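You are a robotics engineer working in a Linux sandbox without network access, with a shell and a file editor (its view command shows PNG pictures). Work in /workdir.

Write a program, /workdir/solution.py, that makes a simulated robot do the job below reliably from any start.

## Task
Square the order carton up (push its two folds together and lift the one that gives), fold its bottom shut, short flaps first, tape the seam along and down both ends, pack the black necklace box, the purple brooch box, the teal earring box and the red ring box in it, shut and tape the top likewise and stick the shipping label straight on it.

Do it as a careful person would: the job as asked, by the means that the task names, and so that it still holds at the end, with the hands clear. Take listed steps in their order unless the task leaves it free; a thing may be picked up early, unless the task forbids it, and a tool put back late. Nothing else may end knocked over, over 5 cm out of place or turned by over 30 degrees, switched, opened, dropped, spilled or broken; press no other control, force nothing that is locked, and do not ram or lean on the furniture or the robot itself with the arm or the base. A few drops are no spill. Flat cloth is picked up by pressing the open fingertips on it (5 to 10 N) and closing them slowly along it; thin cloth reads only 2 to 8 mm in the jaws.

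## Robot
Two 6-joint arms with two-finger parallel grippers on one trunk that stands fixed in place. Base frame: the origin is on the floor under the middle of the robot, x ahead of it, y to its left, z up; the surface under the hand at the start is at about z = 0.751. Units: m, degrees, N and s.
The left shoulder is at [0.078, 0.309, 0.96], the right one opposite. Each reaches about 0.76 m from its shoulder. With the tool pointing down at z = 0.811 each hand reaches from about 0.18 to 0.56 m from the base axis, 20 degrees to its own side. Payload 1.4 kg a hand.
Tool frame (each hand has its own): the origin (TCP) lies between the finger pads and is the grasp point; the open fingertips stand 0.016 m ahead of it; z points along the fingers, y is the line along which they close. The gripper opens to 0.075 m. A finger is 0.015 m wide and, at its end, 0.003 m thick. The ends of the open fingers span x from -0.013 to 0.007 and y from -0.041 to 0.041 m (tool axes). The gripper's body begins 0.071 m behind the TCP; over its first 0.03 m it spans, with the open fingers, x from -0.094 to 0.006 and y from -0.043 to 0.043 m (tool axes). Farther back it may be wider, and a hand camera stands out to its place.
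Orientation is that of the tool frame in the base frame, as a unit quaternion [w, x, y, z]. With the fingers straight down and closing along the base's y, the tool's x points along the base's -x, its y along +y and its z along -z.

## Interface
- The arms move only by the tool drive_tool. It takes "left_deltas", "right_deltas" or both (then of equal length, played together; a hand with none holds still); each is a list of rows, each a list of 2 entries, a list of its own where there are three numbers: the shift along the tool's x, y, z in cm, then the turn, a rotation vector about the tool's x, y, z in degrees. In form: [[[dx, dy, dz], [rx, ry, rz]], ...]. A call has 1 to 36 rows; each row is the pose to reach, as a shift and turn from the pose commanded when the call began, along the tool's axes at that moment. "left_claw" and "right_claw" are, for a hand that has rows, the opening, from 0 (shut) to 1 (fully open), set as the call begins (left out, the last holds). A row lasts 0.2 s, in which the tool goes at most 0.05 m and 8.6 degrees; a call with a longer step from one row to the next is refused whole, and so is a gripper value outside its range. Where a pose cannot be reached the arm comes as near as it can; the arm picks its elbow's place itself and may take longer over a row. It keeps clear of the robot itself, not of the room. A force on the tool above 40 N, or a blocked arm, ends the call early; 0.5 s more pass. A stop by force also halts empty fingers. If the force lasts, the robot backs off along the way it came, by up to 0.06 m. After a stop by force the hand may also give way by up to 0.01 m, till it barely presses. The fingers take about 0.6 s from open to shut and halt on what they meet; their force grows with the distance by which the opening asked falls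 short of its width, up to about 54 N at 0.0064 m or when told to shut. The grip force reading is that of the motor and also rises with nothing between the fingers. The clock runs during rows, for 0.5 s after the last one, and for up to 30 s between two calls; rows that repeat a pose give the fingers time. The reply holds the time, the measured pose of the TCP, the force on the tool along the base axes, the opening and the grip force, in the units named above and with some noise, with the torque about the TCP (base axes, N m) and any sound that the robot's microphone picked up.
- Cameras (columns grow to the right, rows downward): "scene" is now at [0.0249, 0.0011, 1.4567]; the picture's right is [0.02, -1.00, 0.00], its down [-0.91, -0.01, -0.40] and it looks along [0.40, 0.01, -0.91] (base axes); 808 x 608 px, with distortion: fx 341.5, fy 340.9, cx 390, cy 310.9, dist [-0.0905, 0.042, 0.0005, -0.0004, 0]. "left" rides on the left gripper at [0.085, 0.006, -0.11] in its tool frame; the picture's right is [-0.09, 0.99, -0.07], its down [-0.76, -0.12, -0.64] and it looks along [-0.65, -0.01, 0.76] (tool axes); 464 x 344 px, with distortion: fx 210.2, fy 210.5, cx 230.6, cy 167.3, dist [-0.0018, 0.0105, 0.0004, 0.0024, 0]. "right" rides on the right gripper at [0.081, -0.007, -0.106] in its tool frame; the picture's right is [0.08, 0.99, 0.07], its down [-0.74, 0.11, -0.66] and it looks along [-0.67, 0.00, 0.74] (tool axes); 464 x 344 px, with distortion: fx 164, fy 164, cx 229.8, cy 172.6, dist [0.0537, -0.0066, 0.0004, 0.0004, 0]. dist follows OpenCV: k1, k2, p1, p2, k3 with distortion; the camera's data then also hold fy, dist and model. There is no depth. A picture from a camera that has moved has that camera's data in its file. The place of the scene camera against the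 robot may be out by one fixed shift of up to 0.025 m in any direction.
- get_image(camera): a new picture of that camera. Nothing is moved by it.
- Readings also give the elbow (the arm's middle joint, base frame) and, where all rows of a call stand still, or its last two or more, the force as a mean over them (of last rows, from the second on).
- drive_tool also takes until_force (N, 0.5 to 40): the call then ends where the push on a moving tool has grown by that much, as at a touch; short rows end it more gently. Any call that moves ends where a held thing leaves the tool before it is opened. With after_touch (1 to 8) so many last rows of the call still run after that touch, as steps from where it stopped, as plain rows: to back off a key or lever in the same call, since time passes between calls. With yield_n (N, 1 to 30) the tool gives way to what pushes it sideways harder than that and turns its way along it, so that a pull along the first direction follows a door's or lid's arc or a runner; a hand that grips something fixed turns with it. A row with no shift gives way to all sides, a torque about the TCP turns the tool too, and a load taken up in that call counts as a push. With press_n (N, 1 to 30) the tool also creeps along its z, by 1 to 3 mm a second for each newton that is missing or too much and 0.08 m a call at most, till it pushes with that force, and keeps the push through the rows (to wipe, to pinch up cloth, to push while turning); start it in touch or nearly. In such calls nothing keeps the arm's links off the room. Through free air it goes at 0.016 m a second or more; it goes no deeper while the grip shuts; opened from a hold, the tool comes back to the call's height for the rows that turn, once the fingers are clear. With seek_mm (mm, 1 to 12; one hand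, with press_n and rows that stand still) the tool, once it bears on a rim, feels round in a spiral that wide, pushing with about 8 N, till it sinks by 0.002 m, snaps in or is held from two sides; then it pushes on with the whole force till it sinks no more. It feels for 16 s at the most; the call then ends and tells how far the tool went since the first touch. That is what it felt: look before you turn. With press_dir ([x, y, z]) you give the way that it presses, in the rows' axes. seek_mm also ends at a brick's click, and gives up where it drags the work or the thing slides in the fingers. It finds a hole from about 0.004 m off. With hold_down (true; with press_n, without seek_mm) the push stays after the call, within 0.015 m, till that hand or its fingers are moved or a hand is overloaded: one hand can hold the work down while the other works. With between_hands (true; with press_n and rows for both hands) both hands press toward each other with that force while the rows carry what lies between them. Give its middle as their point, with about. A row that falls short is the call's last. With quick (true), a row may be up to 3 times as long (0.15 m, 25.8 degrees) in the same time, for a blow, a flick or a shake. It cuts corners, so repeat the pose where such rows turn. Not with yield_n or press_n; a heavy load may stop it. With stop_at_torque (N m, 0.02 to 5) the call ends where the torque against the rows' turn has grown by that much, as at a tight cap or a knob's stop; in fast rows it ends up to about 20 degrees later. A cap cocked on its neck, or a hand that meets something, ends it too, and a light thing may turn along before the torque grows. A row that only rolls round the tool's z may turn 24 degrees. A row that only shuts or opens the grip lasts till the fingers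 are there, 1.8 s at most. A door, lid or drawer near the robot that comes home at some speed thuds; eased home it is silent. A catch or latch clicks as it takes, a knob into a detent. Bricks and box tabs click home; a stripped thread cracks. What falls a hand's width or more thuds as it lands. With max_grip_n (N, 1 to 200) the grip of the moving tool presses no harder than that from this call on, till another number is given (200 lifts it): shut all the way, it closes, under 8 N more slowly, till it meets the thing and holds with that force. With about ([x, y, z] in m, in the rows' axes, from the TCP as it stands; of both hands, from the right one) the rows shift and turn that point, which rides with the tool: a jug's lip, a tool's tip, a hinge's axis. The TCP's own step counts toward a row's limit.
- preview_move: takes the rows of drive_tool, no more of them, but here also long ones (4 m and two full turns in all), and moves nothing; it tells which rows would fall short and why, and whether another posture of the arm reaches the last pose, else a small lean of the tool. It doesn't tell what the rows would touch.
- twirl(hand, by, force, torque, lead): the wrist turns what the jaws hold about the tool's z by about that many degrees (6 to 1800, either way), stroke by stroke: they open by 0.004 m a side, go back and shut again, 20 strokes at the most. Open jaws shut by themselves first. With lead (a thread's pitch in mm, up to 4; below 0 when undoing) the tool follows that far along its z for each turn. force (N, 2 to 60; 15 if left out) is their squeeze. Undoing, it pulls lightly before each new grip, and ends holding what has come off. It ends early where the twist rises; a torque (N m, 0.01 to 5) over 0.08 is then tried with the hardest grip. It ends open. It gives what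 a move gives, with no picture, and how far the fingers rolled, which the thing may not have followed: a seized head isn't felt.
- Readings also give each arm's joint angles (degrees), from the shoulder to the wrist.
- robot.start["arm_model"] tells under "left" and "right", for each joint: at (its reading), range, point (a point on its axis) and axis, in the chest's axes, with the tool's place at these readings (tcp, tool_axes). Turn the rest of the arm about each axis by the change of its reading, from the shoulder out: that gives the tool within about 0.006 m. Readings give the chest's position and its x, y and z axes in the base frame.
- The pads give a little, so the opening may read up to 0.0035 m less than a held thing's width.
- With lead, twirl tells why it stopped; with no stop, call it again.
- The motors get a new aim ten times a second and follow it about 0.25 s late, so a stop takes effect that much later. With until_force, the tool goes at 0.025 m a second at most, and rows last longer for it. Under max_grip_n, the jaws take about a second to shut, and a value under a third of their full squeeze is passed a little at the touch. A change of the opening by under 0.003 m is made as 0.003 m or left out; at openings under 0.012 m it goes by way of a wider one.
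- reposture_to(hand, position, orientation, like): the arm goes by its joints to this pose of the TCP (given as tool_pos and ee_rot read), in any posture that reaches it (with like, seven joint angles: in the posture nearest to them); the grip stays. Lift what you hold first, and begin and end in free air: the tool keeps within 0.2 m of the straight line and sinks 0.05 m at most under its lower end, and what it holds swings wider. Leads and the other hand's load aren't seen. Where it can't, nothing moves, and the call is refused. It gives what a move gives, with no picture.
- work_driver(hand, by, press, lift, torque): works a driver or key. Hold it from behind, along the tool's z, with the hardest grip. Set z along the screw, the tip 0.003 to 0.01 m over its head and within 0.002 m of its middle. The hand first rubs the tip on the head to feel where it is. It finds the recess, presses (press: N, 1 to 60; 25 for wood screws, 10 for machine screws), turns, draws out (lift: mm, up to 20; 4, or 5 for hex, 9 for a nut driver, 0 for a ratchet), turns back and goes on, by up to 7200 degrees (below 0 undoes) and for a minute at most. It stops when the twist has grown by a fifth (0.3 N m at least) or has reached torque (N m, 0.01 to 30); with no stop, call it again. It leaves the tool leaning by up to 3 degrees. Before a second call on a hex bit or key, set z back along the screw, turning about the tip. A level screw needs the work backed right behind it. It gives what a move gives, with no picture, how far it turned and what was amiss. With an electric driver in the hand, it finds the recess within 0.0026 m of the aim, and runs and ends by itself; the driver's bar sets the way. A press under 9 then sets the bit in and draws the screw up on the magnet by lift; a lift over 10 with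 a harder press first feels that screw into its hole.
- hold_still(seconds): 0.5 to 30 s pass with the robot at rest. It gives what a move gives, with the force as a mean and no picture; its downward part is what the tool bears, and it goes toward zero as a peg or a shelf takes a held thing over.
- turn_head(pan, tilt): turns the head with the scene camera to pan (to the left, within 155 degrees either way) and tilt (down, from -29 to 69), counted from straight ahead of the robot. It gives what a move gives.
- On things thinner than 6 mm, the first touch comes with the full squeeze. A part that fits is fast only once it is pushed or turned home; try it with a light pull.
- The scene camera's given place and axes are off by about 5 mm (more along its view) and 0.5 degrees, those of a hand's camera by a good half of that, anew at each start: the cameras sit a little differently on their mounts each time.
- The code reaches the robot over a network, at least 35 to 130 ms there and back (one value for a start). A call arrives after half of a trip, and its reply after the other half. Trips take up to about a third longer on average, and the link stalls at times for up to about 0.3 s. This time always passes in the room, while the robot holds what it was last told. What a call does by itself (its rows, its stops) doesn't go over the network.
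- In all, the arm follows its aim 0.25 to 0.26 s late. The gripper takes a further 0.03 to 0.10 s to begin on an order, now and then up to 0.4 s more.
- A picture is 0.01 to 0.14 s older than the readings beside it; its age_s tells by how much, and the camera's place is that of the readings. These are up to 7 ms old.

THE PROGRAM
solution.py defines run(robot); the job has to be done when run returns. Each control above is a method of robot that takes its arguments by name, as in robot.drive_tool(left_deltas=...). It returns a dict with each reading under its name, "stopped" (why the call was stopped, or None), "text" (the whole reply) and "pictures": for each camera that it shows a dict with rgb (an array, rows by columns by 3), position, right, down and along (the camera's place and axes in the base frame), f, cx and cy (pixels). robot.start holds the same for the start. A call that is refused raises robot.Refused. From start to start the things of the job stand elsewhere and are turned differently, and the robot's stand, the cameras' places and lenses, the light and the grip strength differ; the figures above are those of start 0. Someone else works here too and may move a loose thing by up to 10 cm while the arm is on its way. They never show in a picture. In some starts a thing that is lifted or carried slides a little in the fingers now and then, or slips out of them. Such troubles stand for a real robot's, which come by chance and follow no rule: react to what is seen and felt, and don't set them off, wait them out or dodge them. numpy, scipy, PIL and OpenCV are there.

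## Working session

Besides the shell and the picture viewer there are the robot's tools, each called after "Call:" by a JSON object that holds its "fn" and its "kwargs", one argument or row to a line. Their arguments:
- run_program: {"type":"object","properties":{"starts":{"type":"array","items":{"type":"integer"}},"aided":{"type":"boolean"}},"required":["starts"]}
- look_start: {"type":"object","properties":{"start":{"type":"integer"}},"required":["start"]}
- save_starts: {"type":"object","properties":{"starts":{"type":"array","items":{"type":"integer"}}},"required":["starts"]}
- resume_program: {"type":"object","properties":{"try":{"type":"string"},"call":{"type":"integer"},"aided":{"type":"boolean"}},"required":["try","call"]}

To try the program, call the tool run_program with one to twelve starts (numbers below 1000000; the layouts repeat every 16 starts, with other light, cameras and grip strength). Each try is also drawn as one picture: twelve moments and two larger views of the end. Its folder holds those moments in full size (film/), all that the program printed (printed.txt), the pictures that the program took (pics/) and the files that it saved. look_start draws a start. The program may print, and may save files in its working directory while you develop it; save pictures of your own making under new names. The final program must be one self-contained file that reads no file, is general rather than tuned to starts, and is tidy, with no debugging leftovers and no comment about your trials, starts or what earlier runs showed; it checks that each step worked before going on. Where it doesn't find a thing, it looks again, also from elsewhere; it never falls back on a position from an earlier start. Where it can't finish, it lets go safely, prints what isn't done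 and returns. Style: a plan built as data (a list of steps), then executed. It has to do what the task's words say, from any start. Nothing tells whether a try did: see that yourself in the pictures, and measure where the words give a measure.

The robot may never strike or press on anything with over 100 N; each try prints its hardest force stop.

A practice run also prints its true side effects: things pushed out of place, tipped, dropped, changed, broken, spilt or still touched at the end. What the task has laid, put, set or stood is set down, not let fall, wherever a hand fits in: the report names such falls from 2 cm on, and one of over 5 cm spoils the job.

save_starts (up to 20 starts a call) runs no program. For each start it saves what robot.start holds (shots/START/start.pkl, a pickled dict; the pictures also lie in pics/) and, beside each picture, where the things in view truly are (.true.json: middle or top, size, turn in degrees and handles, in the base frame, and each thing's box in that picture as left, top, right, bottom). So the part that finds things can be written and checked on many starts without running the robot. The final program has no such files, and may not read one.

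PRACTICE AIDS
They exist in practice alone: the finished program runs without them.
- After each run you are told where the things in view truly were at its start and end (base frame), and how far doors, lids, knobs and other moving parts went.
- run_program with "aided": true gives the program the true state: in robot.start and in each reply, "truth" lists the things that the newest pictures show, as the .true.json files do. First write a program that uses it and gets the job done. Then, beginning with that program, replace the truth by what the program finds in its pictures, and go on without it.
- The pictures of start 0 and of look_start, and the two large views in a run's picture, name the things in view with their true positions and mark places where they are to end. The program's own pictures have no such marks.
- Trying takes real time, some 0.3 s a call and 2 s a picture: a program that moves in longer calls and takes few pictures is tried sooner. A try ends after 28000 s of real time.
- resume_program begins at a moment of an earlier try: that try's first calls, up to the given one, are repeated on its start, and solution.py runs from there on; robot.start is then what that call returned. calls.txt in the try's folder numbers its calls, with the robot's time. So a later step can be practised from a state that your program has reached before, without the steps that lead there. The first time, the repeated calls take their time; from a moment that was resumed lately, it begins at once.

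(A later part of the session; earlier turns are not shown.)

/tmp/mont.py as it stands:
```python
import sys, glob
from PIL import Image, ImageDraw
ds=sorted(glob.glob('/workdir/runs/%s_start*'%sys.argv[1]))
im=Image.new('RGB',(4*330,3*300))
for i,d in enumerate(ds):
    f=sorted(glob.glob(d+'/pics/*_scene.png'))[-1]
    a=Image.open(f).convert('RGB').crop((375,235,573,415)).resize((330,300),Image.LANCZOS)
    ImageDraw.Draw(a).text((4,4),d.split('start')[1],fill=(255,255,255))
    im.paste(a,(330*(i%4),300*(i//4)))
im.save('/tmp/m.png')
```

```bash
cd /workdir && cat dev/sight_carton.py dev/main.py dev/job.py; cat dev/replay.py; cat /tmp/t7.py; cat final.sh
```

```text
def find_flat_carton(view, level):
    """A rectangle of card, turned the way that its slots show."""
    def score(patch):
        inner = rims(patch, FLAT, -0.015, -0.005)
        edges = np.sqrt(np.minimum(size_of((rims(patch, FLAT, 0.005, 0.015) - inner)[:, 1:]), 0.6))
        return (edges - size_of(inner[:, 1:] - CARD_TINT[:, None, None]) - size_of(inner - inner.mean(0))).mean(0)

    _, p, R = scan(view, WORK - 0.2 * Y + (level + 0.008) * Z, 0.4, range(0, 180, 3), score, 0.2, 0.005)[0]
    fits = [fit_edges(view, Carton(p - 0.002 * Z, np.c_[u, Z, cross(u, Z)], 2).shifted, [0.005, 0.005, 2] + [0.1] * 5) for u in (R[:, 0], -R[:, 0])]
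    return best(fits)


def tints(view, flat):
    """The colours of the card and of the table round it."""
    rings = view.project(flat.p + circle(np.array([0.09, 0.24]), 0))
    return np.median(sample(view.planes, rings)[..., 1:], 0) + [[0.04, 0.06], [0, 0]]


def taped(view, carton, colours):
    """How much of the middle line of the carton's top has the tape's colour."""
    top = carton.lid + FLAP * Z * (carton.flaps[0].max() < 15)
    seam = top + np.array(list(product(np.linspace(-0.095, 0.095, 13), (-0.012, 0.012), [0]))) @ carton.R.T
    return np.mean(sample(view.planes, view.project(seam))[:, 2] > colours[0, 1] + 0.2) * (carton.R[2, 2] > 0.9)


def variants(carton):
    """The carton turned in other ways and, as long as no flaps hold it square, sheared in others."""
    skews = (carton.skew,) if carton.flaps.max() > 45 else (35, 65, 95, 125) if carton.R[2, 2] > 0.9 else (3, 20, 40)
    return [carton.sheared(angle).moved(*carton.place + [0, 0, yaw]) for angle, yaw in product(skews, range(-60, 61, 30))]


def find_carton(view, guess, colours):
    """Fit a guess to the card's patch in the picture, then to its edges, and try the bent flaps at all angles."""
    card, table = (np.linalg.norm((view.planes[::2, ::2, 1:] - tint) @ TINT_MEASURE, axis=2) for tint in colours)
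    likely, marks = np.clip(np.minimum(2.2 - card, table - card), -0.6, 1), edge_marks(guess.blocks(), 0.005)
    loose = (guess.flaps[0] > 15) & np.tile([True, guess.flaps[0, ::2].min() < 45], 2)
    skew = 6.0 if guess.flaps.max() < 45 else 0.5

    def fitting(carton):
        surprise = np.minimum(np.abs(carton.flaps - guess.flaps), 30).sum() / 4
        return np.sum(agreement(view, carton.blocks(), marks) - 0.5) + covered(view, likely, carton.blocks()) / 20 - surprise

    carton = guess
    for spread in np.outer([1, 0.25], [0.03, 0.03, 8, skew]):
        x, _ = tune(lambda x: (likely.size - covered(view, likely, carton.shifted(np.pad(x, (0, 4))).blocks())) / 40, np.zeros(4), spread, 7, 20)
        carton = carton.shifted(np.pad(x, (0, 4)))
    _, carton = fit_edges(view, carton.shifted, [0.01, 0.01, 4, skew] + [0.2] * 4, (6, 5, 4, 3))
    if guess.flaps.max() > 15 and taped(view, carton, colours) > 0.25:
        return fit_edges(view, carton.folded(90, 90, 90, 90).shifted, [0.005, 0.005, 2, 2] + [0.2] * 4, (3, 2, 2)) if loose.any() else (0, carton)
    for side in np.flatnonzero(loose):
        angles = range(45 if guess.flaps[0, ::2].min() > 80 else 0, 103, 3)
        carton = max((carton.folded(*np.where(np.arange(4) == side, angle, carton.flaps[0])) for angle in angles), key=fitting)
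    return fit_edges(view, carton.shifted, [0.005, 0.005, 2, 2, *np.where(carton.flaps[0] < 15, 0.7, 0.2)], (3, 2, 2))


# ---------------------------------------------------------------- the plan

# Each step is a list of actions, which pass over what is done already, and the test that it has worked.
Step = namedtuple("Step", "what actions worked")
TAPING = [partial(right_gun, until=is_gun_handy), fold_long_flaps, take_gun, tape_seam, put_gun_back]
PLAN = [
    Step("find the things", [look_around], knows_all_things),
    Step("square the carton up", [make_room, place_flat_carton, open_carton, stand_carton_up, square_carton], is_square),
    Step("shut and tape its bottom",
         [partial(fold_short_flaps, usual=TUCKING), partial(place_carton, places=FOR_THE_BOTTOM), *TAPING], is_taped),
    Step("turn it over", [turn_carton_over], is_turned_over),
    *(Step(f"pack the {name}",
           [partial(place_carton, places=FOR_PACKING), partial(take_out_fallen_box, name=name), partial(pack_box, name=name)],
           partial(is_packed, name=name)) for name in BOXES),
    Step("shut and tape its top",
         [partial(place_carton, places=FOR_THE_TOP), partial(fold_short_flaps, usual=BENDING), trap_short_flaps, *TAPING], is_taped),
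    Step("stick the shipping label on it", [take_label, stick_label], is_labelled),
    Step("leave the tape gun as it lay", [look_again, partial(right_gun, until=is_gun_home)], is_gun_home),
]
TRIES = 7


def let_go(job):
    """After trouble: take the hands off everything and set down what they still hold."""
    room, mishaps = job.room, (Trouble, job.rig.robot.Refused)
    job.rig.take(job.rig.robot.hold_still(seconds=0.5))
    for hand in ("right", "left"):
        arm = job.arm[hand]
        if arm.gap < 0.008 and room.carried.get(hand, "label") != "label":
            job.fallen.add(room.carried[hand])
            room.drop(hand)
        if job.is_parked(hand):
            continue
        with suppress(*mishaps):
            job.bear(**{hand: NONE})
            if hand not in room.carried:
                job.jaws(hand, arm.gap + 0.015, max_grip_n=200)
        with suppress(*mishaps):
            arm.at, up = TIP, raised(arm.aim, 0.05)
            job.rig.swing({hand: up if arm.margin(up) > 0 else arm.want + LIFT}, step=0.02)
    for hand, name in list(room.carried.items()):
        if name == "gun":
            put_gun_back(job)
        elif name in BOXES:
            set_box_down(job, hand)
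    with suppress(*mishaps):
        job.park("right")
    job.park()


def attempt(job, step):
    """Do a step. After trouble, let go, look how things stand and go on from there."""
    job.troubles = []
    while len(job.troubles) < TRIES:
        try:
            if job.troubles:
                let_go(job)
                look_again(job)
                if step.worked(job):
                    return True
            for action in step.actions:
                action(job)
            check(step.worked(job), "the pictures do not show it done")
            return True
        except (Trouble, job.rig.robot.Refused) as trouble:
            job.troubles.append(str(trouble))
    return False


def run(robot):
    job = Job(robot)
    for k, step in enumerate(PLAN):
        if not attempt(job, step):
            with suppress(Trouble, robot.Refused):
                let_go(job)
            print(f"Given up, because {job.troubles[-1]}. Not done: {'; '.join(later.what for later in PLAN[k:])}.")
            return
    print("The order is packed, taped and labelled.")


# ---------------------------------------------------------------- the job's state and common moves

DOWN = frame(-Z, x=-X)
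PARK = {"left": np.array([25.0, 0, 95, 70, 0, 0]), "right": np.array([-45.0, 0, 95, 70, 0, 0])}
LIFT = np.array([0.0, -9, 0, 9, 0, 0])

# The carton's places (x, y, yaw) at which the arms have reach to spare, the best one first.
FOR_SQUARING = 0.395, -0.165, -96
FOR_THE_BOTTOM = np.array(list(product((0.42, 0.405, 0.435, 0.45, 0.462, 0.472), (-0.195, -0.175, -0.215, -0.235), [-47])))
FOR_THE_TOP = np.array(list(product((0.458, 0.44, 0.47, 0.482), (-0.205, -0.18, -0.225), [-48])))
FOR_PACKING = np.array([[0.078, -0.32, swing - 83] + turn(Z, swing) @ (0.337 * X) for swing in sorted(range(-12, 25, 2), key=abs)])


def bearing(v):
    return math.degrees(math.atan2(v[1], v[0]))


def other_hand(hand):
    return HANDS[1 - HANDS.index(hand)]


def raised(pose, by):
    return pose[0] + by * Z, pose[1]


def backed(pose, by):
    return pose[0] - by * pose[1][:, 2], pose[1]


def leaning(way, pitch):
    """Axes of a hand that points down and, by some degrees, along a level direction."""
    return turn(cross(way, Z), pitch) @ frame(-Z, x=-way)


def touch(point, toward, R, gap=0.0):
    """The pose in which the fingertips' foremost corner in a direction lies at a point."""
    n = np.tanh(8 * toward @ R)
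    return point - R @ [0.0075 * n[0] - 0.0005, (gap / 2 + 0.003) * n[1], TIP[2]], R


class Job:
    """The robot, what it knows of the room, and the moves that all steps share."""

    def __init__(self, robot):
        self.rig = Rig(robot)
        self.arm = self.rig.arm
        self.room = Room(self.rig, 0.75)
        self.view = self.tints = self.carton = self.gun_home = self.gun_colours = self.held = self.hold = None
        self.things, self.troubles, self.fallen, self.strip_unfinished = {}, [], set(), False

    def move(self, goals, **options):
        """Straight moves, given as poses by hand or as a list of such."""
        if isinstance(goals, list):
            goals = {h: [g[h] for g in goals] for h in goals[0]}
        push = {h: self.arm[h].push for h in goals}
        stopped = self.rig.line(goals, **options)
        if stopped and "left the tool" in stopped and not any(len(self.room.load[h]) for h in goals):
            push.update(options.get("push", {}))
            goals, push = ({h: v[-1] if isinstance(v, list) else v for h, v in by_hand.items()} for by_hand in (goals, push))
            stopped = self.rig.line(goals, **{**options, "push": push})
        check(not stopped, f"a move was stopped ({stopped})")

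    def go(self, hand, goal, gap=None):
        self.room.go(hand, goal, None if gap is None else gap / FULL_GAP)

    def jaws(self, hands, gap, **options):
        self.rig.grip({h: gap / FULL_GAP for h in ([hands] if isinstance(hands, str) else hands)}, **options)

    def pinch(self, *hands):
        self.jaws(hands, 0)
        check(all(self.arm[h].gap > 0.001 for h in hands), "a flap is not between the fingers")

    def bear(self, **forces):
        """Change what the hands push with, where they are."""
        self.move({h: self.arm[h].aim for h in forces}, rest=2, push=forces)

    def is_parked(self, hand):
        return np.abs(self.arm[hand].want - PARK[hand]).max() < 3

    def park(self, *hands):
        for hand in hands or HANDS:
            if not self.is_parked(hand):
                self.go(hand, PARK[hand])

    def look(self, camera="scene"):
        """A picture in which the arms are left out."""
        self.view = self.rig.look(camera)
        self.view.cover(np.vstack([self.room.balls(hand, arm.bent) for hand, arm in self.arm.items()]))
        return self.view

    def heard(self, sound):
        return sound in self.rig.reply["text"].partition("heard")[2].partition("\n")[0]

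    def expect(self, carton):
        self.carton = carton
        self.room.things["carton"] = carton.blocks()
        return carton

    def note(self, name, thing):
        self.things[name] = thing
        self.room.things[name] = thing.blocks()
        return thing

    def crowding(self, thing, name="carton", want=0.03):
        """How near a thing would come to the others: 0 with room to spare, 4 in touch."""
        shell = filled(thing.blocks(), 0.04)
        return 4 * max(0, 1 - self.room.space(np.vstack([shell, shell + (thing.p - shell) * LEVEL / 2]), name).min() / want) ** 2
import sys,json,glob,pickle; sys.path.insert(0,'/tmp')
from PIL import Image
import importlib; M=importlib.import_module(sys.argv[1] if __name__=='__main__' else 'old'); globals().update({k:v for k,v in vars(M).items() if not k.startswith('__')})
src=open('/workdir/dev/dry.py').read(); exec(src[src.index('class Dry'):src.index('    def hold_still')])
def pic(f):
    c=json.load(open(f[:-4]+'.json')); c['rgb']=np.array(Image.open(f).convert('RGB')); return c
class Replay(Dry):
    def __init__(s,d):
        Dry.__init__(s,int(d.split('start')[1])); s.files=sorted(glob.glob(d+'/pics/*.png'))[3:]
    def hold_still(s,seconds): return s.reply()
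    def turn_head(s,**k): return s.reply()
    def get_image(s,camera):
        f=s.files.pop(0); assert camera in f,(f,camera); return dict(s.reply(),pictures={camera:pic(f)})
if __name__=='__main__':
  for d in ('runs/129_start4034','runs/128_start4034'):
    job=Job(Replay(d)); views,points=survey(job.rig); level=table_height(points)
    s,flat=find_flat_carton(views[-1],level); col=tints(views[-1],flat)
    print(d,round(level,4),job.rig.mount['scene'].round(4),len(points),round(s,2),flat.place.round(3),col.round(2).tolist())
    z=points[(points[:,0]>0.2)&(points[:,0]<0.75)&(np.abs(points[:,1])<0.6),2]; print('  hist from .740 by 2mm',np.histogram(z,np.arange(0.740,0.7721,0.002))[0])
    v=View(pic('runs/128_start4034/pics/150_scene.png')); v.camera='scene'; job.rig.correct(v)
    s,c=find_carton(v,Carton([0.395,-0.19,level+DEPTH/2+FLAP],turn(Z,-100),90),col); print('  ',round(s,2),c.place.round(3),round(c.skew,1))
import sys; sys.path.insert(0,'/tmp')
from t6 import *
import t6; M=t6.M
class R2(Replay):
    def get_image(s,camera):
        s.last=s.files[0].split('/')[-1]; return Replay.get_image(s,camera)
    def reposture_to(s,**k): return s.reply()
robot=R2('runs/128_start4034')
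fc=M.find_carton
def spy(view,guess,col):
    s,c=fc(view,guess,col)
    if 1: print(robot.last,'guess',guess.p.round(3),round(guess.place[2]),round(guess.skew),guess.flaps[0].round(),'->',round(s,2),c.place.round(3),round(c.skew,1),'taped',round(M.taped(view,c,col),2),flush=True)
    if robot.last>'176': raise SystemExit
    return s,c
M.find_carton=spy
ck=M.check
def soft(ok,why):
    if not ok:
        print('  check failed:',why)
        if 'moved' in why: ck(ok,why)
M.check=soft
M.run(robot)
#!/bin/sh
# builds the final, self-contained solution.py (and a copy final_solution.py)
cd /workdir/dev
cat head.txt kin.py rig.py cam.py calib.py room.py job.py sight_things.py sight_gun.py sight_carton.py see.py erect.py flaps.py tape.py pack.py label.py main.py \
 | grep -v "^ *\(log(\|note_seen(\|after_call(\|after_look(\|rig\.debug = \|p, R = right.pose; d = \)" > ../solution.py
python3 - <<'EOP'
s = open('/workdir/solution.py').read()
for a, b in (("""        model = start.get("arm_model")
        self.want = self.kin.from_reading(model[hand]["at"]) if model else self.q
""", """        self.want = self.kin.from_reading(start["arm_model"][hand]["at"])
"""), (' if h in robot.start.get("pictures", ())}', '}')):
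    assert a in s
    s = s.replace(a, b)
open('/workdir/solution.py', 'w').write(s)
EOP
cd ..; cp solution.py /workdir/dev/final_solution.txt
python3 - <<'EOP'
import ast, builtins, re
src = open('/workdir/solution.py').read(); tree = ast.parse(src)
stored = {n.id for n in ast.walk(tree) if isinstance(n, ast.Name) and not isinstance(n.ctx, ast.Load)} | {n.name for n in ast.walk(tree) if isinstance(n, (ast.FunctionDef, ast.ClassDef, ast.ExceptHandler))} | {n.arg for n in ast.walk(tree) if isinstance(n, ast.arg)} | {(a.asname or a.name) for n in ast.walk(tree) if isinstance(n, (ast.Import, ast.ImportFrom)) for a in n.names}
loaded = {n.id for n in ast.walk(tree) if isinstance(n, ast.Name) and isinstance(n.ctx, ast.Load)}
attrs = {n.attr for n in ast.walk(tree) if isinstance(n, ast.Attribute) and isinstance(n.ctx, ast.Load)}
print('undefined', loaded - stored - set(dir(builtins)))
print('unused', stored - loaded - attrs - {'_', 'run', '__init__', None}, {n.attr for n in ast.walk(tree) if isinstance(n, ast.Attribute)} - attrs)
for f in ast.walk(tree):
    if isinstance(f, ast.FunctionDef):
        s = {n.id for n in ast.walk(f) if isinstance(n, ast.Name) and isinstance(n.ctx, ast.Store)} | {a.arg for a in f.args.args}
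        u = s - {n.id for n in ast.walk(f) if isinstance(n, ast.Name) and isinstance(n.ctx, ast.Load)} - {'_', 'self'}
        if u: print('  unused in', f.name, u)
print(len(src.split('\n')), 'lines; longest', max(map(len, src.split('\n'))))
EOP
```

```bash
cd /workdir && cat dev/erect.py
```

```text
# ---------------------------------------------------------------- squaring the carton up and turning it over

FLAT, FLAT_GYRATION = (LENGTH + WIDTH, DEPTH + 2 * FLAP), 0.1
OPENING = [0, 20, 12, 0.02, 56, 18, 5, -0.055], [0.01, 12, 12, 0.02, 8, 6, 5, 0.012]
STILL_FLAT = "the carton has not opened"
OPENED, AJAR, SHEARED, FLAP_GAP = 87.0, 30.0, 151.0, 0.058


def opening_hands(c, x, angle, off=0.0, up=0.0):
    """The left fingers lean away from their fold and stop the lower layer; the right ones overhang theirs and lift the upper."""
    u, v = c.R[:, 0], -c.R[:, 2]
    R = turn(v, -np.interp(angle, [50, 90], [19, 37])) @ leaning(v, x[1])
    S = turn(v, 3 - max(0, angle - 40) * 0.35) @ leaning(v, x[2])
    foot = c.corners()[0] + x[0] * v + (up - CARD) * Z + (np.interp(angle, [54, 85], [0, abs(x[3])]) - 0.007) * u
    wall = turn(v, -angle) @ u
    edge = foot + (LENGTH + 0.001) * u + WIDTH * wall - np.interp(angle, [0, 10, 20, 45], [-0.001, 0, 0.004, 0.012]) * Z
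    return {"left": (foot + np.interp(angle, [40, 52], [0, 0.025]) * wall - off * u - R @ [0.007 * np.tanh(x[1] / 5), -0.003, TIP[2]], R),
            "right": (edge + off * u - S @ [0.007 * np.tanh(x[2] / 5), 0.003, TIP[2]], S)}


def flap_grasp(c, x, gap=0.0, off=0.0):
    """The left hand's pose with the back wall's bottom flap between its fingers, near the lower one."""
    way, tilt, pitch, aside = np.minimum(x, [64, 26, 18, 0])
    R = c.R @ turn(X, -pitch) @ frame(turn(Y, -way) @ -Z, x=-X) @ turn(X, tilt)
    bite = 0.024 / math.cos(math.radians(way))
    return c.hinge(2) + c.R @ [max(aside, -0.07), 0, FLAP + off] - R @ [0.007, -0.35 * gap, TIP[2] - bite], R


def flap_pinch(c, side, way, pitch, aside=0.0, up=0.0):
    """A hand's pose with the edge of an upright flap between its fingers."""
    along = c.side(side)[1] * way
    return c.hinge(side) + (FLAP - 0.012) * c.flap(side)[0] + up * Z + aside * along, leaning(along, min(pitch, 66))


def opening_cost(job, c, x, want=0.012):
    """How awkward it is to open a flat carton and then take hold of it."""
    room, blocks = job.room, job.room.blocks(["carton", "table"])
    opened = c.sheared(AJAR)
    return (sum(room.squeeze(opening_hands(c, x, *key), 0, blocks, want) for key in ((0, 0.008), (AJAR, 0.01), (60,), (OPENED,)))
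            + sum(room.squeeze({"left": flap_grasp(opened, x[4:], FLAP_GAP, off)}, FLAP_GAP, blocks, want) for off in (0, 0.03))
            + 100 * max(0, abs(x[0]) - 0.03, abs(x[3]) - 0.06) + max(0, max(x[1:3]) - 35) / 3)


def opening_plan(job):
    return tune(partial(opening_cost, job, job.carton), *OPENING, 5, 15)


def pushed(place, push):
    """Where the flat carton (x, y, yaw) gets to, and with it the fingertip that pushes it, and the way of the push.

    A push is: the edge, how far aside from its middle, and how far.
    """
    edge, aside, far = push.T
    first, bend = np.radians(place[..., 2] + 90 * edge), -aside * far / FLAT_GYRATION ** 2
    middle, way = place[..., 0] + 1j * place[..., 1] + far * np.exp(1j * (first + bend / 2)), np.exp(1j * (first + bend))
    finger = middle + way * (1j * aside - np.where(edge % 2, FLAT[1], FLAT[0]) / 2)
    return [np.stack([v.real, v.imag, last], -1) for v, last in ((middle, place[..., 2] + np.degrees(bend)), (finger, 0 * far), (way, 0 * far))]


def gulf(a, b):
    """How far apart two places (x, y, yaw) of the carton are."""
    return np.linalg.norm((a - b) * [1, 1, 0.003], axis=-1)


def opening_place(job):
    """A place near the flat carton at which it can be opened."""
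    c = job.carton

    def cost(place, x, want):
        return opening_cost(job, c.moved(*place), x, want) + 2 * job.crowding(c.moved(*place)) + 12 * gulf(place, c.place)

    place, _ = tune(lambda x: cost(x, OPENING[0], 0.025), [0.435, -0.25, -97], [0.025, 0.06, 11], 5, 30)
    return tune(lambda x: cost(x[:3], x[3:], 0.022), [*place, *OPENING[0]], [0.012, 0.012, 6, *OPENING[1]], 8, 20)[0][:3]


def first_pushes(job, goal):
    """The pushes with which the shortest ways of the flat carton to a goal begin."""
    pushes = np.array([(edge, aside, stroke / (1 + (aside / FLAT_GYRATION) ** 2))
                       for edge, aside, stroke in product(range(4), np.linspace(-0.1, 0.1, 9), (0.018, 0.03, 0.045, 0.07, 0.1))])
    rim = np.array([(edge, aside * FLAT[1 - edge % 2] / 2, 0) for edge, aside in product(range(4), np.linspace(-1, 1, 7)[1:])])

    def space(points):
        return job.room.space(points + job.room.level * Z, "carton")

    places, spent, first, best = np.array([job.carton.place]), np.zeros(1), None, np.full(len(pushes), np.inf)
    for _ in range(4):
        before, push = places.repeat(len(pushes), 0), np.tile(pushes, (len(places), 1))
        first = np.arange(len(pushes)) if first is None else first.repeat(len(pushes))
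        (_, start, way), (places, end, _) = pushed(before, push * LEVEL), pushed(before, push)
        outlines = [pushed(p[:, None], np.tile(rim.T[..., None], len(p)).transpose(1, 2, 0))[1] for p in (places, (before + places) / 2)]
        faults = [0.012 - space(outline).min(1) for outline in outlines] + [0.022 - space(start - 0.015 * way), 0.36 - places[:, 0]]
        faults += [limit for p in (start - 0.015 * way, end) for limit in (0.245 - p[:, 0], p[:, 0] - 0.64)]
        spent = spent.repeat(len(pushes)) + 0.005 + 0.08 * gulf(places, before) + 4 * np.maximum(faults, 0).sum(0)
        score = spent + gulf(places, goal)
        np.minimum.at(best, first, score)
        order = score.argsort()
        keep = order[np.sort(np.unique(np.round(places[order] / [0.015, 0.015, 6]), axis=0, return_index=True)[1])[:40]]
        places, spent, first = places[keep], spent[keep], first[keep]
    return pushes[best.argsort()], np.sort(best)


def place_flat_carton(job):
    """Push the flat carton by its edges till both hands have room at its folds."""
    room, goal = job.room, None
    for _ in range(10):
        c, blocks = job.carton, room.blocks(["carton", "table"])
        awkward = opening_plan(job)[1] if c.skew < 20 else 0
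        if awkward < 1.2:
            return
        if goal is None:
            goal = opening_place(job)
            log('   goal', c.place, goal)
        pushes, scores = first_pushes(job, goal)
        if scores[0] > gulf(goal, c.place) and awkward < 6 or gulf(goal, c.place) < 0.01:
            return

        def finger(push, x, s, off=0.0, up=0.0):
            _, point, way = pushed(c.place, push * [1, 1, s])
            R = turn(Y, -x[0]) @ turn(X, x[1]) @ turn(Z, x[2]) @ DOWN
            return touch(point - off * way, way, R)[0] * LEVEL + touch((room.level + 0.001 + up) * Z, -Z, R)[0] * Z, R

        plans, keys = [], ((0, 0.012, 0.04), (0, 0.012), (0.5,), (1, 0.008))
        for push, score in zip(pushes, scores):
            if len(plans) == 12 or any(plan[0] < score + 0.005 for plan in plans):
                break
            hand = "left" if pushed(c.place, push)[1][1] > -0.02 else "right"
            x, cost = tune(lambda x: sum(room.squeeze({hand: finger(push, x, *key)}, 0, blocks, 0.015) for key in keys),
                           [10, 0, 0], [12, 8, 35], 4, 12)
            plans.append((score + cost / 100, hand, push, x))
        _, hand, push, x = min(plans, key=lambda plan: plan[0])
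        log('   push', hand, push, x, len(plans), '->', pushed(c.place, push)[0])
        job.go(hand, finger(push, x, 0, 0.012, 0.04), 0)
        check_unmoved(job)
        landing = [finger(push, x, 0, 0.012, up) for up in (0.009, 0.006, 0.003, 0)]
        job.move({hand: landing + [finger(push, x, s) for s in np.linspace(0, 1, 5)]}, step=0.01)
        job.move({hand: [finger(push, x, 1, 0.008), finger(push, x, 1, 0.008, 0.04)]})
        job.expect(c.moved(*pushed(c.place, push)[0]))
        job.park(hand)
        see_carton(job)
    raise Trouble("the flat carton does not get to a free place")


def open_carton(job):
    """Push the two folds together and lift the one that gives."""
    c = job.carton
    if c.skew > 20:
        return
    x, _ = opening_plan(job)
    u, start, hard = c.R[:, 0], max(0, c.skew - 3), 14 + 3 * job.troubles.count(STILL_FLAT)
    amiss = dict.fromkeys(HANDS, NONE)

    def hands(*state):
        return {h: (p + amiss[h], R) for h, (p, R) in opening_hands(c, x, *state).items()}

    def lift(angles, step, stop, down, push, **options):
        job.move([hands(a) for a in angles], step=step, push={"left": stop * u - down * Z, "right": push}, **options)

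    job.go("left", hands(start, 0.005, 0.05)["left"], 0)
    job.go("right", hands(start, 0.013, 0.05)["right"], 0)
    check_unmoved(job)
    job.move({"left": hands(start, 0.003, 0.012)["left"], "right": hands(start, 0.013, 0.015)["right"]}, step=0.015)
    job.move({"left": hands(start)["left"], "right": hands(start, 0.013)["right"]}, step=0.005, push={"left": -6 * Z})
    lift([start], 0.005, 0, 6, NONE, rest=1)
    lift([start], 0.005, 5, 6, -7 * u, rest=4)
    amiss.update({h: np.clip((arm.pose[0] - arm.aim[0]) @ u * 0.7, -0.01, 0.01) * u for h, arm in job.arm.items()})
    lift([start + 4.7], 0.002, hard, 6, -(hard + 3) * u)
    lift([start + 9.5], 0.003, hard, 6, -(hard + 3) * u)
    lift([start + 15, start + 20], 0.006, 7, 3, -8 * u)
    lift(np.linspace(start + 25, 40, 4), 0.013, 4, 0, -4 * u - Z)
    lift(np.linspace(45, OPENED, 9), 0.012, 2.5, 0, -2.5 * u - Z)
    lift(np.linspace(OPENED, AJAR, 12), 0.008, 0, 0, NONE)
    job.move([hands(AJAR, 0.01), hands(AJAR, 0.01, 0.04)])
    job.expect(c.sheared(AJAR))
    job.park()
    check(see_carton(job).skew > 20, STILL_FLAT)


def stand_carton_up(job):
    """Take the opened carton by its upper bottom flap and stand it on its top flaps."""
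    room, c = job.room, job.carton
    if c.R[2, 2] > 0.9:
        return

    def poses(x):
        end = Carton([x[4], x[5], room.level + DEPTH / 2 + FLAP], turn(Z, x[6]), c.skew)
        shut, flush, down = flap_grasp(c, x[:4]), *(flap_grasp(m, x[:4] * [1, 0, 0, 1]) for m in (c, end))
        load = (filled(c.blocks(), 0.3) - flush[0]) @ flush[1]

        def clear(pose):
            return raised(pose, max(0, room.level + 0.04 - pose[0][2] - (load @ pose[1][2]).min()))

        return end, [flap_grasp(c, x[:4], FLAP_GAP, off) for off in (0.035, 0)] + [clear(blend(shut, down, s)) for s in (0.1, 0.4, 0.7, 1)] + [down]

    def cost(x):
        end, way = poses(x)
        return (sum(room.squeeze({"left": pose}, FLAP_GAP, blocks, 0.015) for pose in way) + 2 * job.crowding(end)
                + room.squeeze({"left": flap_pinch(end, 3, -1, 55, 0, 0.045), "right": flap_pinch(end, 1, 1, 30, 0, 0.045)}, 0.04, blocks) / 2)

    blocks = room.blocks(["carton"])
    x, _ = tune(cost, [*OPENING[0][4:], 0.41, -0.19, -65], [*OPENING[1][4:], 0.025, 0.03, 12], 7, 20)
    end, way = poses(x)
    log('   grasp', x)
    job.go("left", way[0], FLAP_GAP)
    check_unmoved(job)
    job.move({"left": way[1]}, step=0.01)
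    job.pinch("left")
    job.expect(end)
    job.move({"left": way[2:-1]})
    job.move({"left": way[-1]}, step=0.01)
    job.jaws("left", 0.03)
    job.move({"left": backed(way[-2], 0.01)})
    job.park()
    check(see_carton(job).R[2, 2] > 0.9, "the carton does not stand")


def is_square(job):
    return job.carton.R[2, 2] > 0.9 and abs(job.carton.skew - 89) < 6


def square_carton(job):
    """Each hand takes a short flap, and they shear the walls so far past square that they spring back to it."""
    room, far, blocks = job.room, SHEARED, job.room.blocks(["carton"])

    def awkward(place):
        square = job.carton.sheared(90).moved(*place)
        return 4 * job.crowding(square, want=0.022) + sum(room.squeeze(short_fingers(square, TUCKING, a), 0, blocks) for a in (0, 145))

    goal, _ = tune(awkward, FOR_SQUARING, [0.015, 0.025, 8], 6, 20)
    for _ in range(4):
        c = job.carton
        if is_square(job):
            return

        def state(x, s):
            keys = [[c.skew, *c.place, *x[:2]], [far, *x[8:], *x[:2] + x[2:4]], [90, *goal, *x[:2] + x[4:6]]]
            skew, *place, yaw, left, right = (np.interp(s, [0, 1, 2], values) for values in np.transpose(keys))
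            return Carton([*place, c.p[2]], turn(Z, yaw), skew), {"left": (3, -1, left, x[6]), "right": (1, 1, right, x[7])}

        def hands(x, s, up=0.0):
            m, grips = state(x, s)
            return {h: flap_pinch(m, *grip, up) for h, grip in grips.items()}

        def cost(x):
            return (sum(room.squeeze(hands(x, s, up), up, blocks) for s, up in ((0, 0.045), (0.5, 0.012), (1, 0.012), (2, 0.04)))
                    + 3 * sum(job.crowding(state(x, s)[0], want=0.02) for s in (0.5, 1, 1.5)))

        x, _ = tune(cost, [45, 28, 0, 0, 0, 0, 0, 0, *goal + [0, 0, 100 - far]], [12, 12, 6, 6, 6, 6, 0.008, 0.008, 0.02, 0.025, 12], 8, 24)
        log('   square', x)
        for hand in HANDS:
            job.go(hand, hands(x, 0, 0.045)[hand], 0.04)
        check_unmoved(job)
        job.move(hands(x, 0), step=0.02)
        job.pinch(*HANDS)
        job.expect(state(x, 2)[0])
        job.move([hands(x, s, 0.012) for s in np.linspace(0, 1, 14)], step=0.02)
        job.move([hands(x, s, 0.012) for s in np.linspace(1, 2, 9)[1:]] + [hands(x, 2)], step=0.02)
        job.jaws(HANDS, 0.024)
        job.move(hands(x, 2, 0.04))
        job.park()
        skew = see_carton(job).skew
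        far = np.clip(far + 90 - skew if (far > 90) == (skew < 90) else 180 - far + skew - 90, 20, 160)
    raise Trouble("the carton does not stay square")


def is_turned_over(job):
    return job.carton.flaps[1].min() > 45


def turn_carton_over(job):
    """Clamp the carton between two fingertips, lift it so that it swings round, and lay it on its taped end."""
    room, c = job.room, job.carton
    out, deep, end, clamp = 0.066, 0.078, LENGTH / 2 + CARD, 5.5

    def state(x, s, off=0.0):
        """From 0 to 1 the carton is lifted, till 2 carried, till 3 laid down."""
        k = np.interp(s, [0.5, 2], [0, 1])
        K, foot = turn(Z, x[12] * k) @ c.R, np.r_[c.p[:2], room.level]
        R = K @ turn(Y, np.interp(s, [0, 0.4, 0.8, 1, 2, 3], [0, 18, 46, 100, 100, 180]))
        up = foot - out * c.R[:, 0] + np.interp(s, [0, 1], [0.17 - deep, 0.215]) * Z
        arc = turn(Y, np.interp(s, [2, 3], [-85, 0])) @ [end + out, 0, deep] - end * X
        down = [x[13], x[14], room.level + np.interp(s, [2, 2.1], [0.03, 0])] + turn(Z, x[12]) @ c.R @ arc
        axle = up + np.interp(s, [1, 2], [0, 1]) * (down - up)
        return Carton(axle + R @ [out, 0, deep - 0.05], R, c.skew, c.flaps), K[:, 1], clamping(axle, K, x[:6] + k * (x[6:12] - x[:6]), off)

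    def cost(x):
        keys = [state(x, *key) for key in ((0, 0), (0, 0.02), (1, 0), (2, 0), (3, 0), (3, 0.02))]
        return sum(room.squeeze(hands, 0, blocks, snug=m.blocks()) for m, _, hands in keys) + sum(job.crowding(m) for m, _, _ in keys[2:5])

    def carry(stages, force, **options):
        _, across, hands = zip(*(state(x, s) for s in stages))
        job.move(list(hands), step=0.02, spin=8, **options,
                 push={h: [force * (0.08 * Z - side * n) for n in across] for h, side in zip(HANDS, (1, -1))})

    blocks = room.blocks(["carton"])
    x, _ = tune(cost, [42, 50, -18, 42, 12, -16, 42, 40, -18, 42, 35, -16, 32, 0.465, -0.2], [5, 12, 3] * 4 + [10, 0.012, 0.015], 8, 20)
    for hand in HANDS:
        job.go(hand, state(x, 0, 0.02)[2][hand], 0)
    check_unmoved(job)
    carry([0], 0)
    carry([0], clamp, rest=2)
    over, _, hands = state(x, 3, 0.025)
    job.expect(Carton([*over.p[:2], room.level + DEPTH / 2 + CARD / 2], over.R @ turn(Y, 180), 90, [[0] * 4, [90] * 4]))
    for a, b in pairwise([0, 0.4, 0.8, 1, 2, 2.1, 2.3, 2.5, 2.75, 3]):
        carry(np.linspace(a, b, round((b - a) / 0.05) + 1)[1:], clamp)
    carry([3], 0, rest=2)
    job.move(hands, step=0.02)
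    job.park()
    see_carton(job)
```

```bash
cd /workdir && ls runs/132_start5010 runs/132_start5095; ls runs/132_start5010/pics | grep png | tr '\n' ' '; echo; ls runs/132_start5095/pics | grep png | tr '\n' ' '; cat runs/132_start5010/printed.txt; cat runs/132_start5095/printed.txt
```

```text
runs/132_start5010:
calls.txt
film
film.png
pics
printed.txt
solution.py

runs/132_start5095:
calls.txt
film
film.png
pics
printed.txt
solution.py
000_left.png 000_right.png 000_scene.png 004_left.png 005_right.png 009_left.png 010_right.png 013_left.png 014_right.png 018_left.png 019_right.png 022_left.png 023_right.png 027_left.png 028_right.png 031_left.png 032_right.png 036_left.png 037_right.png 040_left.png 041_right.png 043_scene.png 044_scene.png 045_scene.png 046_scene.png 047_scene.png 048_scene.png 049_scene.png 050_scene.png 055_left.png 066_scene.png 068_left.png 080_scene.png 083_scene.png 088_scene.png 091_scene.png 096_scene.png 100_scene.png 116_scene.png 119_scene.png 128_scene.png 132_scene.png 149_scene.png 150_scene.png 153_scene.png 170_scene.png 171_scene.png 172_scene.png 175_scene.png 188_scene.png 189_scene.png 191_scene.png 198_scene.png 201_scene.png 217_scene.png 218_scene.png 219_scene.png 220_scene.png 222_scene.png 229_scene.png 232_scene.png 248_scene.png 249_scene.png 250_scene.png 251_scene.png 253_scene.png 260_scene.png 263_scene.png 278_scene.png 279_scene.png 280_scene.png 281_scene.png 283_scene.png 290_scene.png 293_scene.png 308_scene.png 309_scene.png 310_scene.png 311_scene.png 313_scene.png 320_scene.png 323_scene.png 338_scene.png 339_scene.png 340_scene.png 341_scene.png 343_scene.png 350_scene.png 353_scene.png 
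000_left.png 000_right.png 000_scene.png 004_left.png 005_right.png 009_left.png 010_right.png 013_left.png 014_right.png 018_left.png 019_right.png 022_left.png 023_right.png 027_left.png 028_right.png 031_left.png 032_right.png 036_left.png 037_right.png 040_left.png 041_right.png 044_scene.png 045_scene.png 046_scene.png 047_scene.png 048_scene.png 049_scene.png 050_scene.png 051_scene.png 057_scene.png 075_scene.png 078_scene.png 088_scene.png 092_scene.png 103_scene.png 104_scene.png 108_scene.png 119_scene.png 120_scene.png 124_scene.png 135_scene.png 136_scene.png 139_scene.png 150_scene.png 151_scene.png 154_scene.png 165_scene.png 166_scene.png 169_scene.png 180_scene.png 181_scene.png 184_scene.png Given up, because a long flap has jammed. Not done: shut and tape its bottom; turn it over; pack the black necklace box; pack the purple brooch box; pack the teal earring box; pack the red ring box; shut and tape its top; stick the shipping label on it; leave the tape gun as it lay.
Given up, because the carton has been moved. Not done: square the carton up; shut and tape its bottom; turn it over; pack the black necklace box; pack the purple brooch box; pack the teal earring box; pack the red ring box; shut and tape its top; stick the shipping label on it; leave the tape gun as it lay.
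```

Call:
{"fn": "save_starts", "kwargs": {
  "starts": [5010,5095,5026,5041,5183]
}}

```text
shots/5010: start.pkl, pics/000_scene.true.json, pics/000_right.true.json, pics/000_left.true.json
shots/5095: start.pkl, pics/000_scene.true.json, pics/000_right.true.json, pics/000_left.true.json
shots/5026: start.pkl, pics/000_scene.true.json, pics/000_right.true.json, pics/000_left.true.json
shots/5041: start.pkl, pics/000_scene.true.json, pics/000_right.true.json, pics/000_left.true.json
shots/5183: start.pkl, pics/000_scene.true.json, pics/000_right.true.json, pics/000_left.true.json
```

```bash
cd /workdir; cat dev/mont.py; cut -c1-150 runs/132_start5095/calls.txt | sed -n '85,125p'; python3 - <<'E'
from PIL import Image
d='runs/132_start5095/pics/'
ims=[Image.open(d+f'{n:03d}_scene.png').crop((250,100,700,500)).resize((675,600)) for n in (88,92,104,108)]
o=Image.new('RGB',(1350,1200))
for i,m in enumerate(ims): o.paste(m,(675*(i%2),600*(i//2)))
o.save('v/a5095.png')
E
```

```text
#!/usr/bin/env python3
"""mont.py out.png cols scale file[:x0,y0,x1,y1][:r] ...   (r = rotate 180)"""
import sys
from PIL import Image, ImageDraw
out,cols,sc=sys.argv[1],int(sys.argv[2]),float(sys.argv[3])
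ims=[]
for a in sys.argv[4:]:
    p=a.split(':'); im=Image.open(p[0]).convert('RGB')
    for o in p[1:]:
        im=im.rotate(180) if o=='r' else im.crop(tuple(map(int,o.split(','))))
    im=im.resize((int(im.width*sc),int(im.height*sc)),Image.LANCZOS)
    d=ImageDraw.Draw(im); d.rectangle((0,0,90,11),fill='black'); d.text((1,0),p[0].split('/')[-1][:-4],fill='yellow')
    ims.append(im)
w=max(i.width for i in ims);h=max(i.height for i in ims)
M=Image.new('RGB',(w*cols,h*((len(ims)+cols-1)//cols)))
for k,i in enumerate(ims): M.paste(i,((k%cols)*w,(k//cols)*h))
M.save(out)
85 137.8 s drive_tool
86 139.8 s drive_tool
87 143.5 s drive_tool
88 143.6 s get_image
89 145.9 s get_image
90 154.2 s drive_tool
91 156.7 s drive_tool
92 156.8 s get_image
93 158.5 s hold_still
94 159.7 s drive_tool
95 160.7 s drive_tool
96 161.9 s drive_tool
97 163.1 s drive_tool
98 164.5 s drive_tool
99 165.8 s drive_tool
100 167.9 s drive_tool
101 171.6 s drive_tool
102 171.7 s get_image
103 173.8 s get_image
104 181.6 s drive_tool
105 184.0 s drive_tool
106 184.1 s get_image
107 186.0 s hold_still
108 187.2 s drive_tool
109 188.2 s drive_tool
110 189.4 s drive_tool
111 190.6 s drive_tool
112 191.6 s drive_tool
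113 192.8 s drive_tool
114 194.8 s drive_tool
115 198.5 s drive_tool
116 198.6 s get_image
117 200.6 s get_image
118 208.4 s drive_tool
119 210.9 s drive_tool
120 211.0 s get_image
121 212.7 s hold_still
122 213.9 s drive_tool
123 214.9 s drive_tool
124 216.1 s drive_tool
125 217.3 s drive_tool
```

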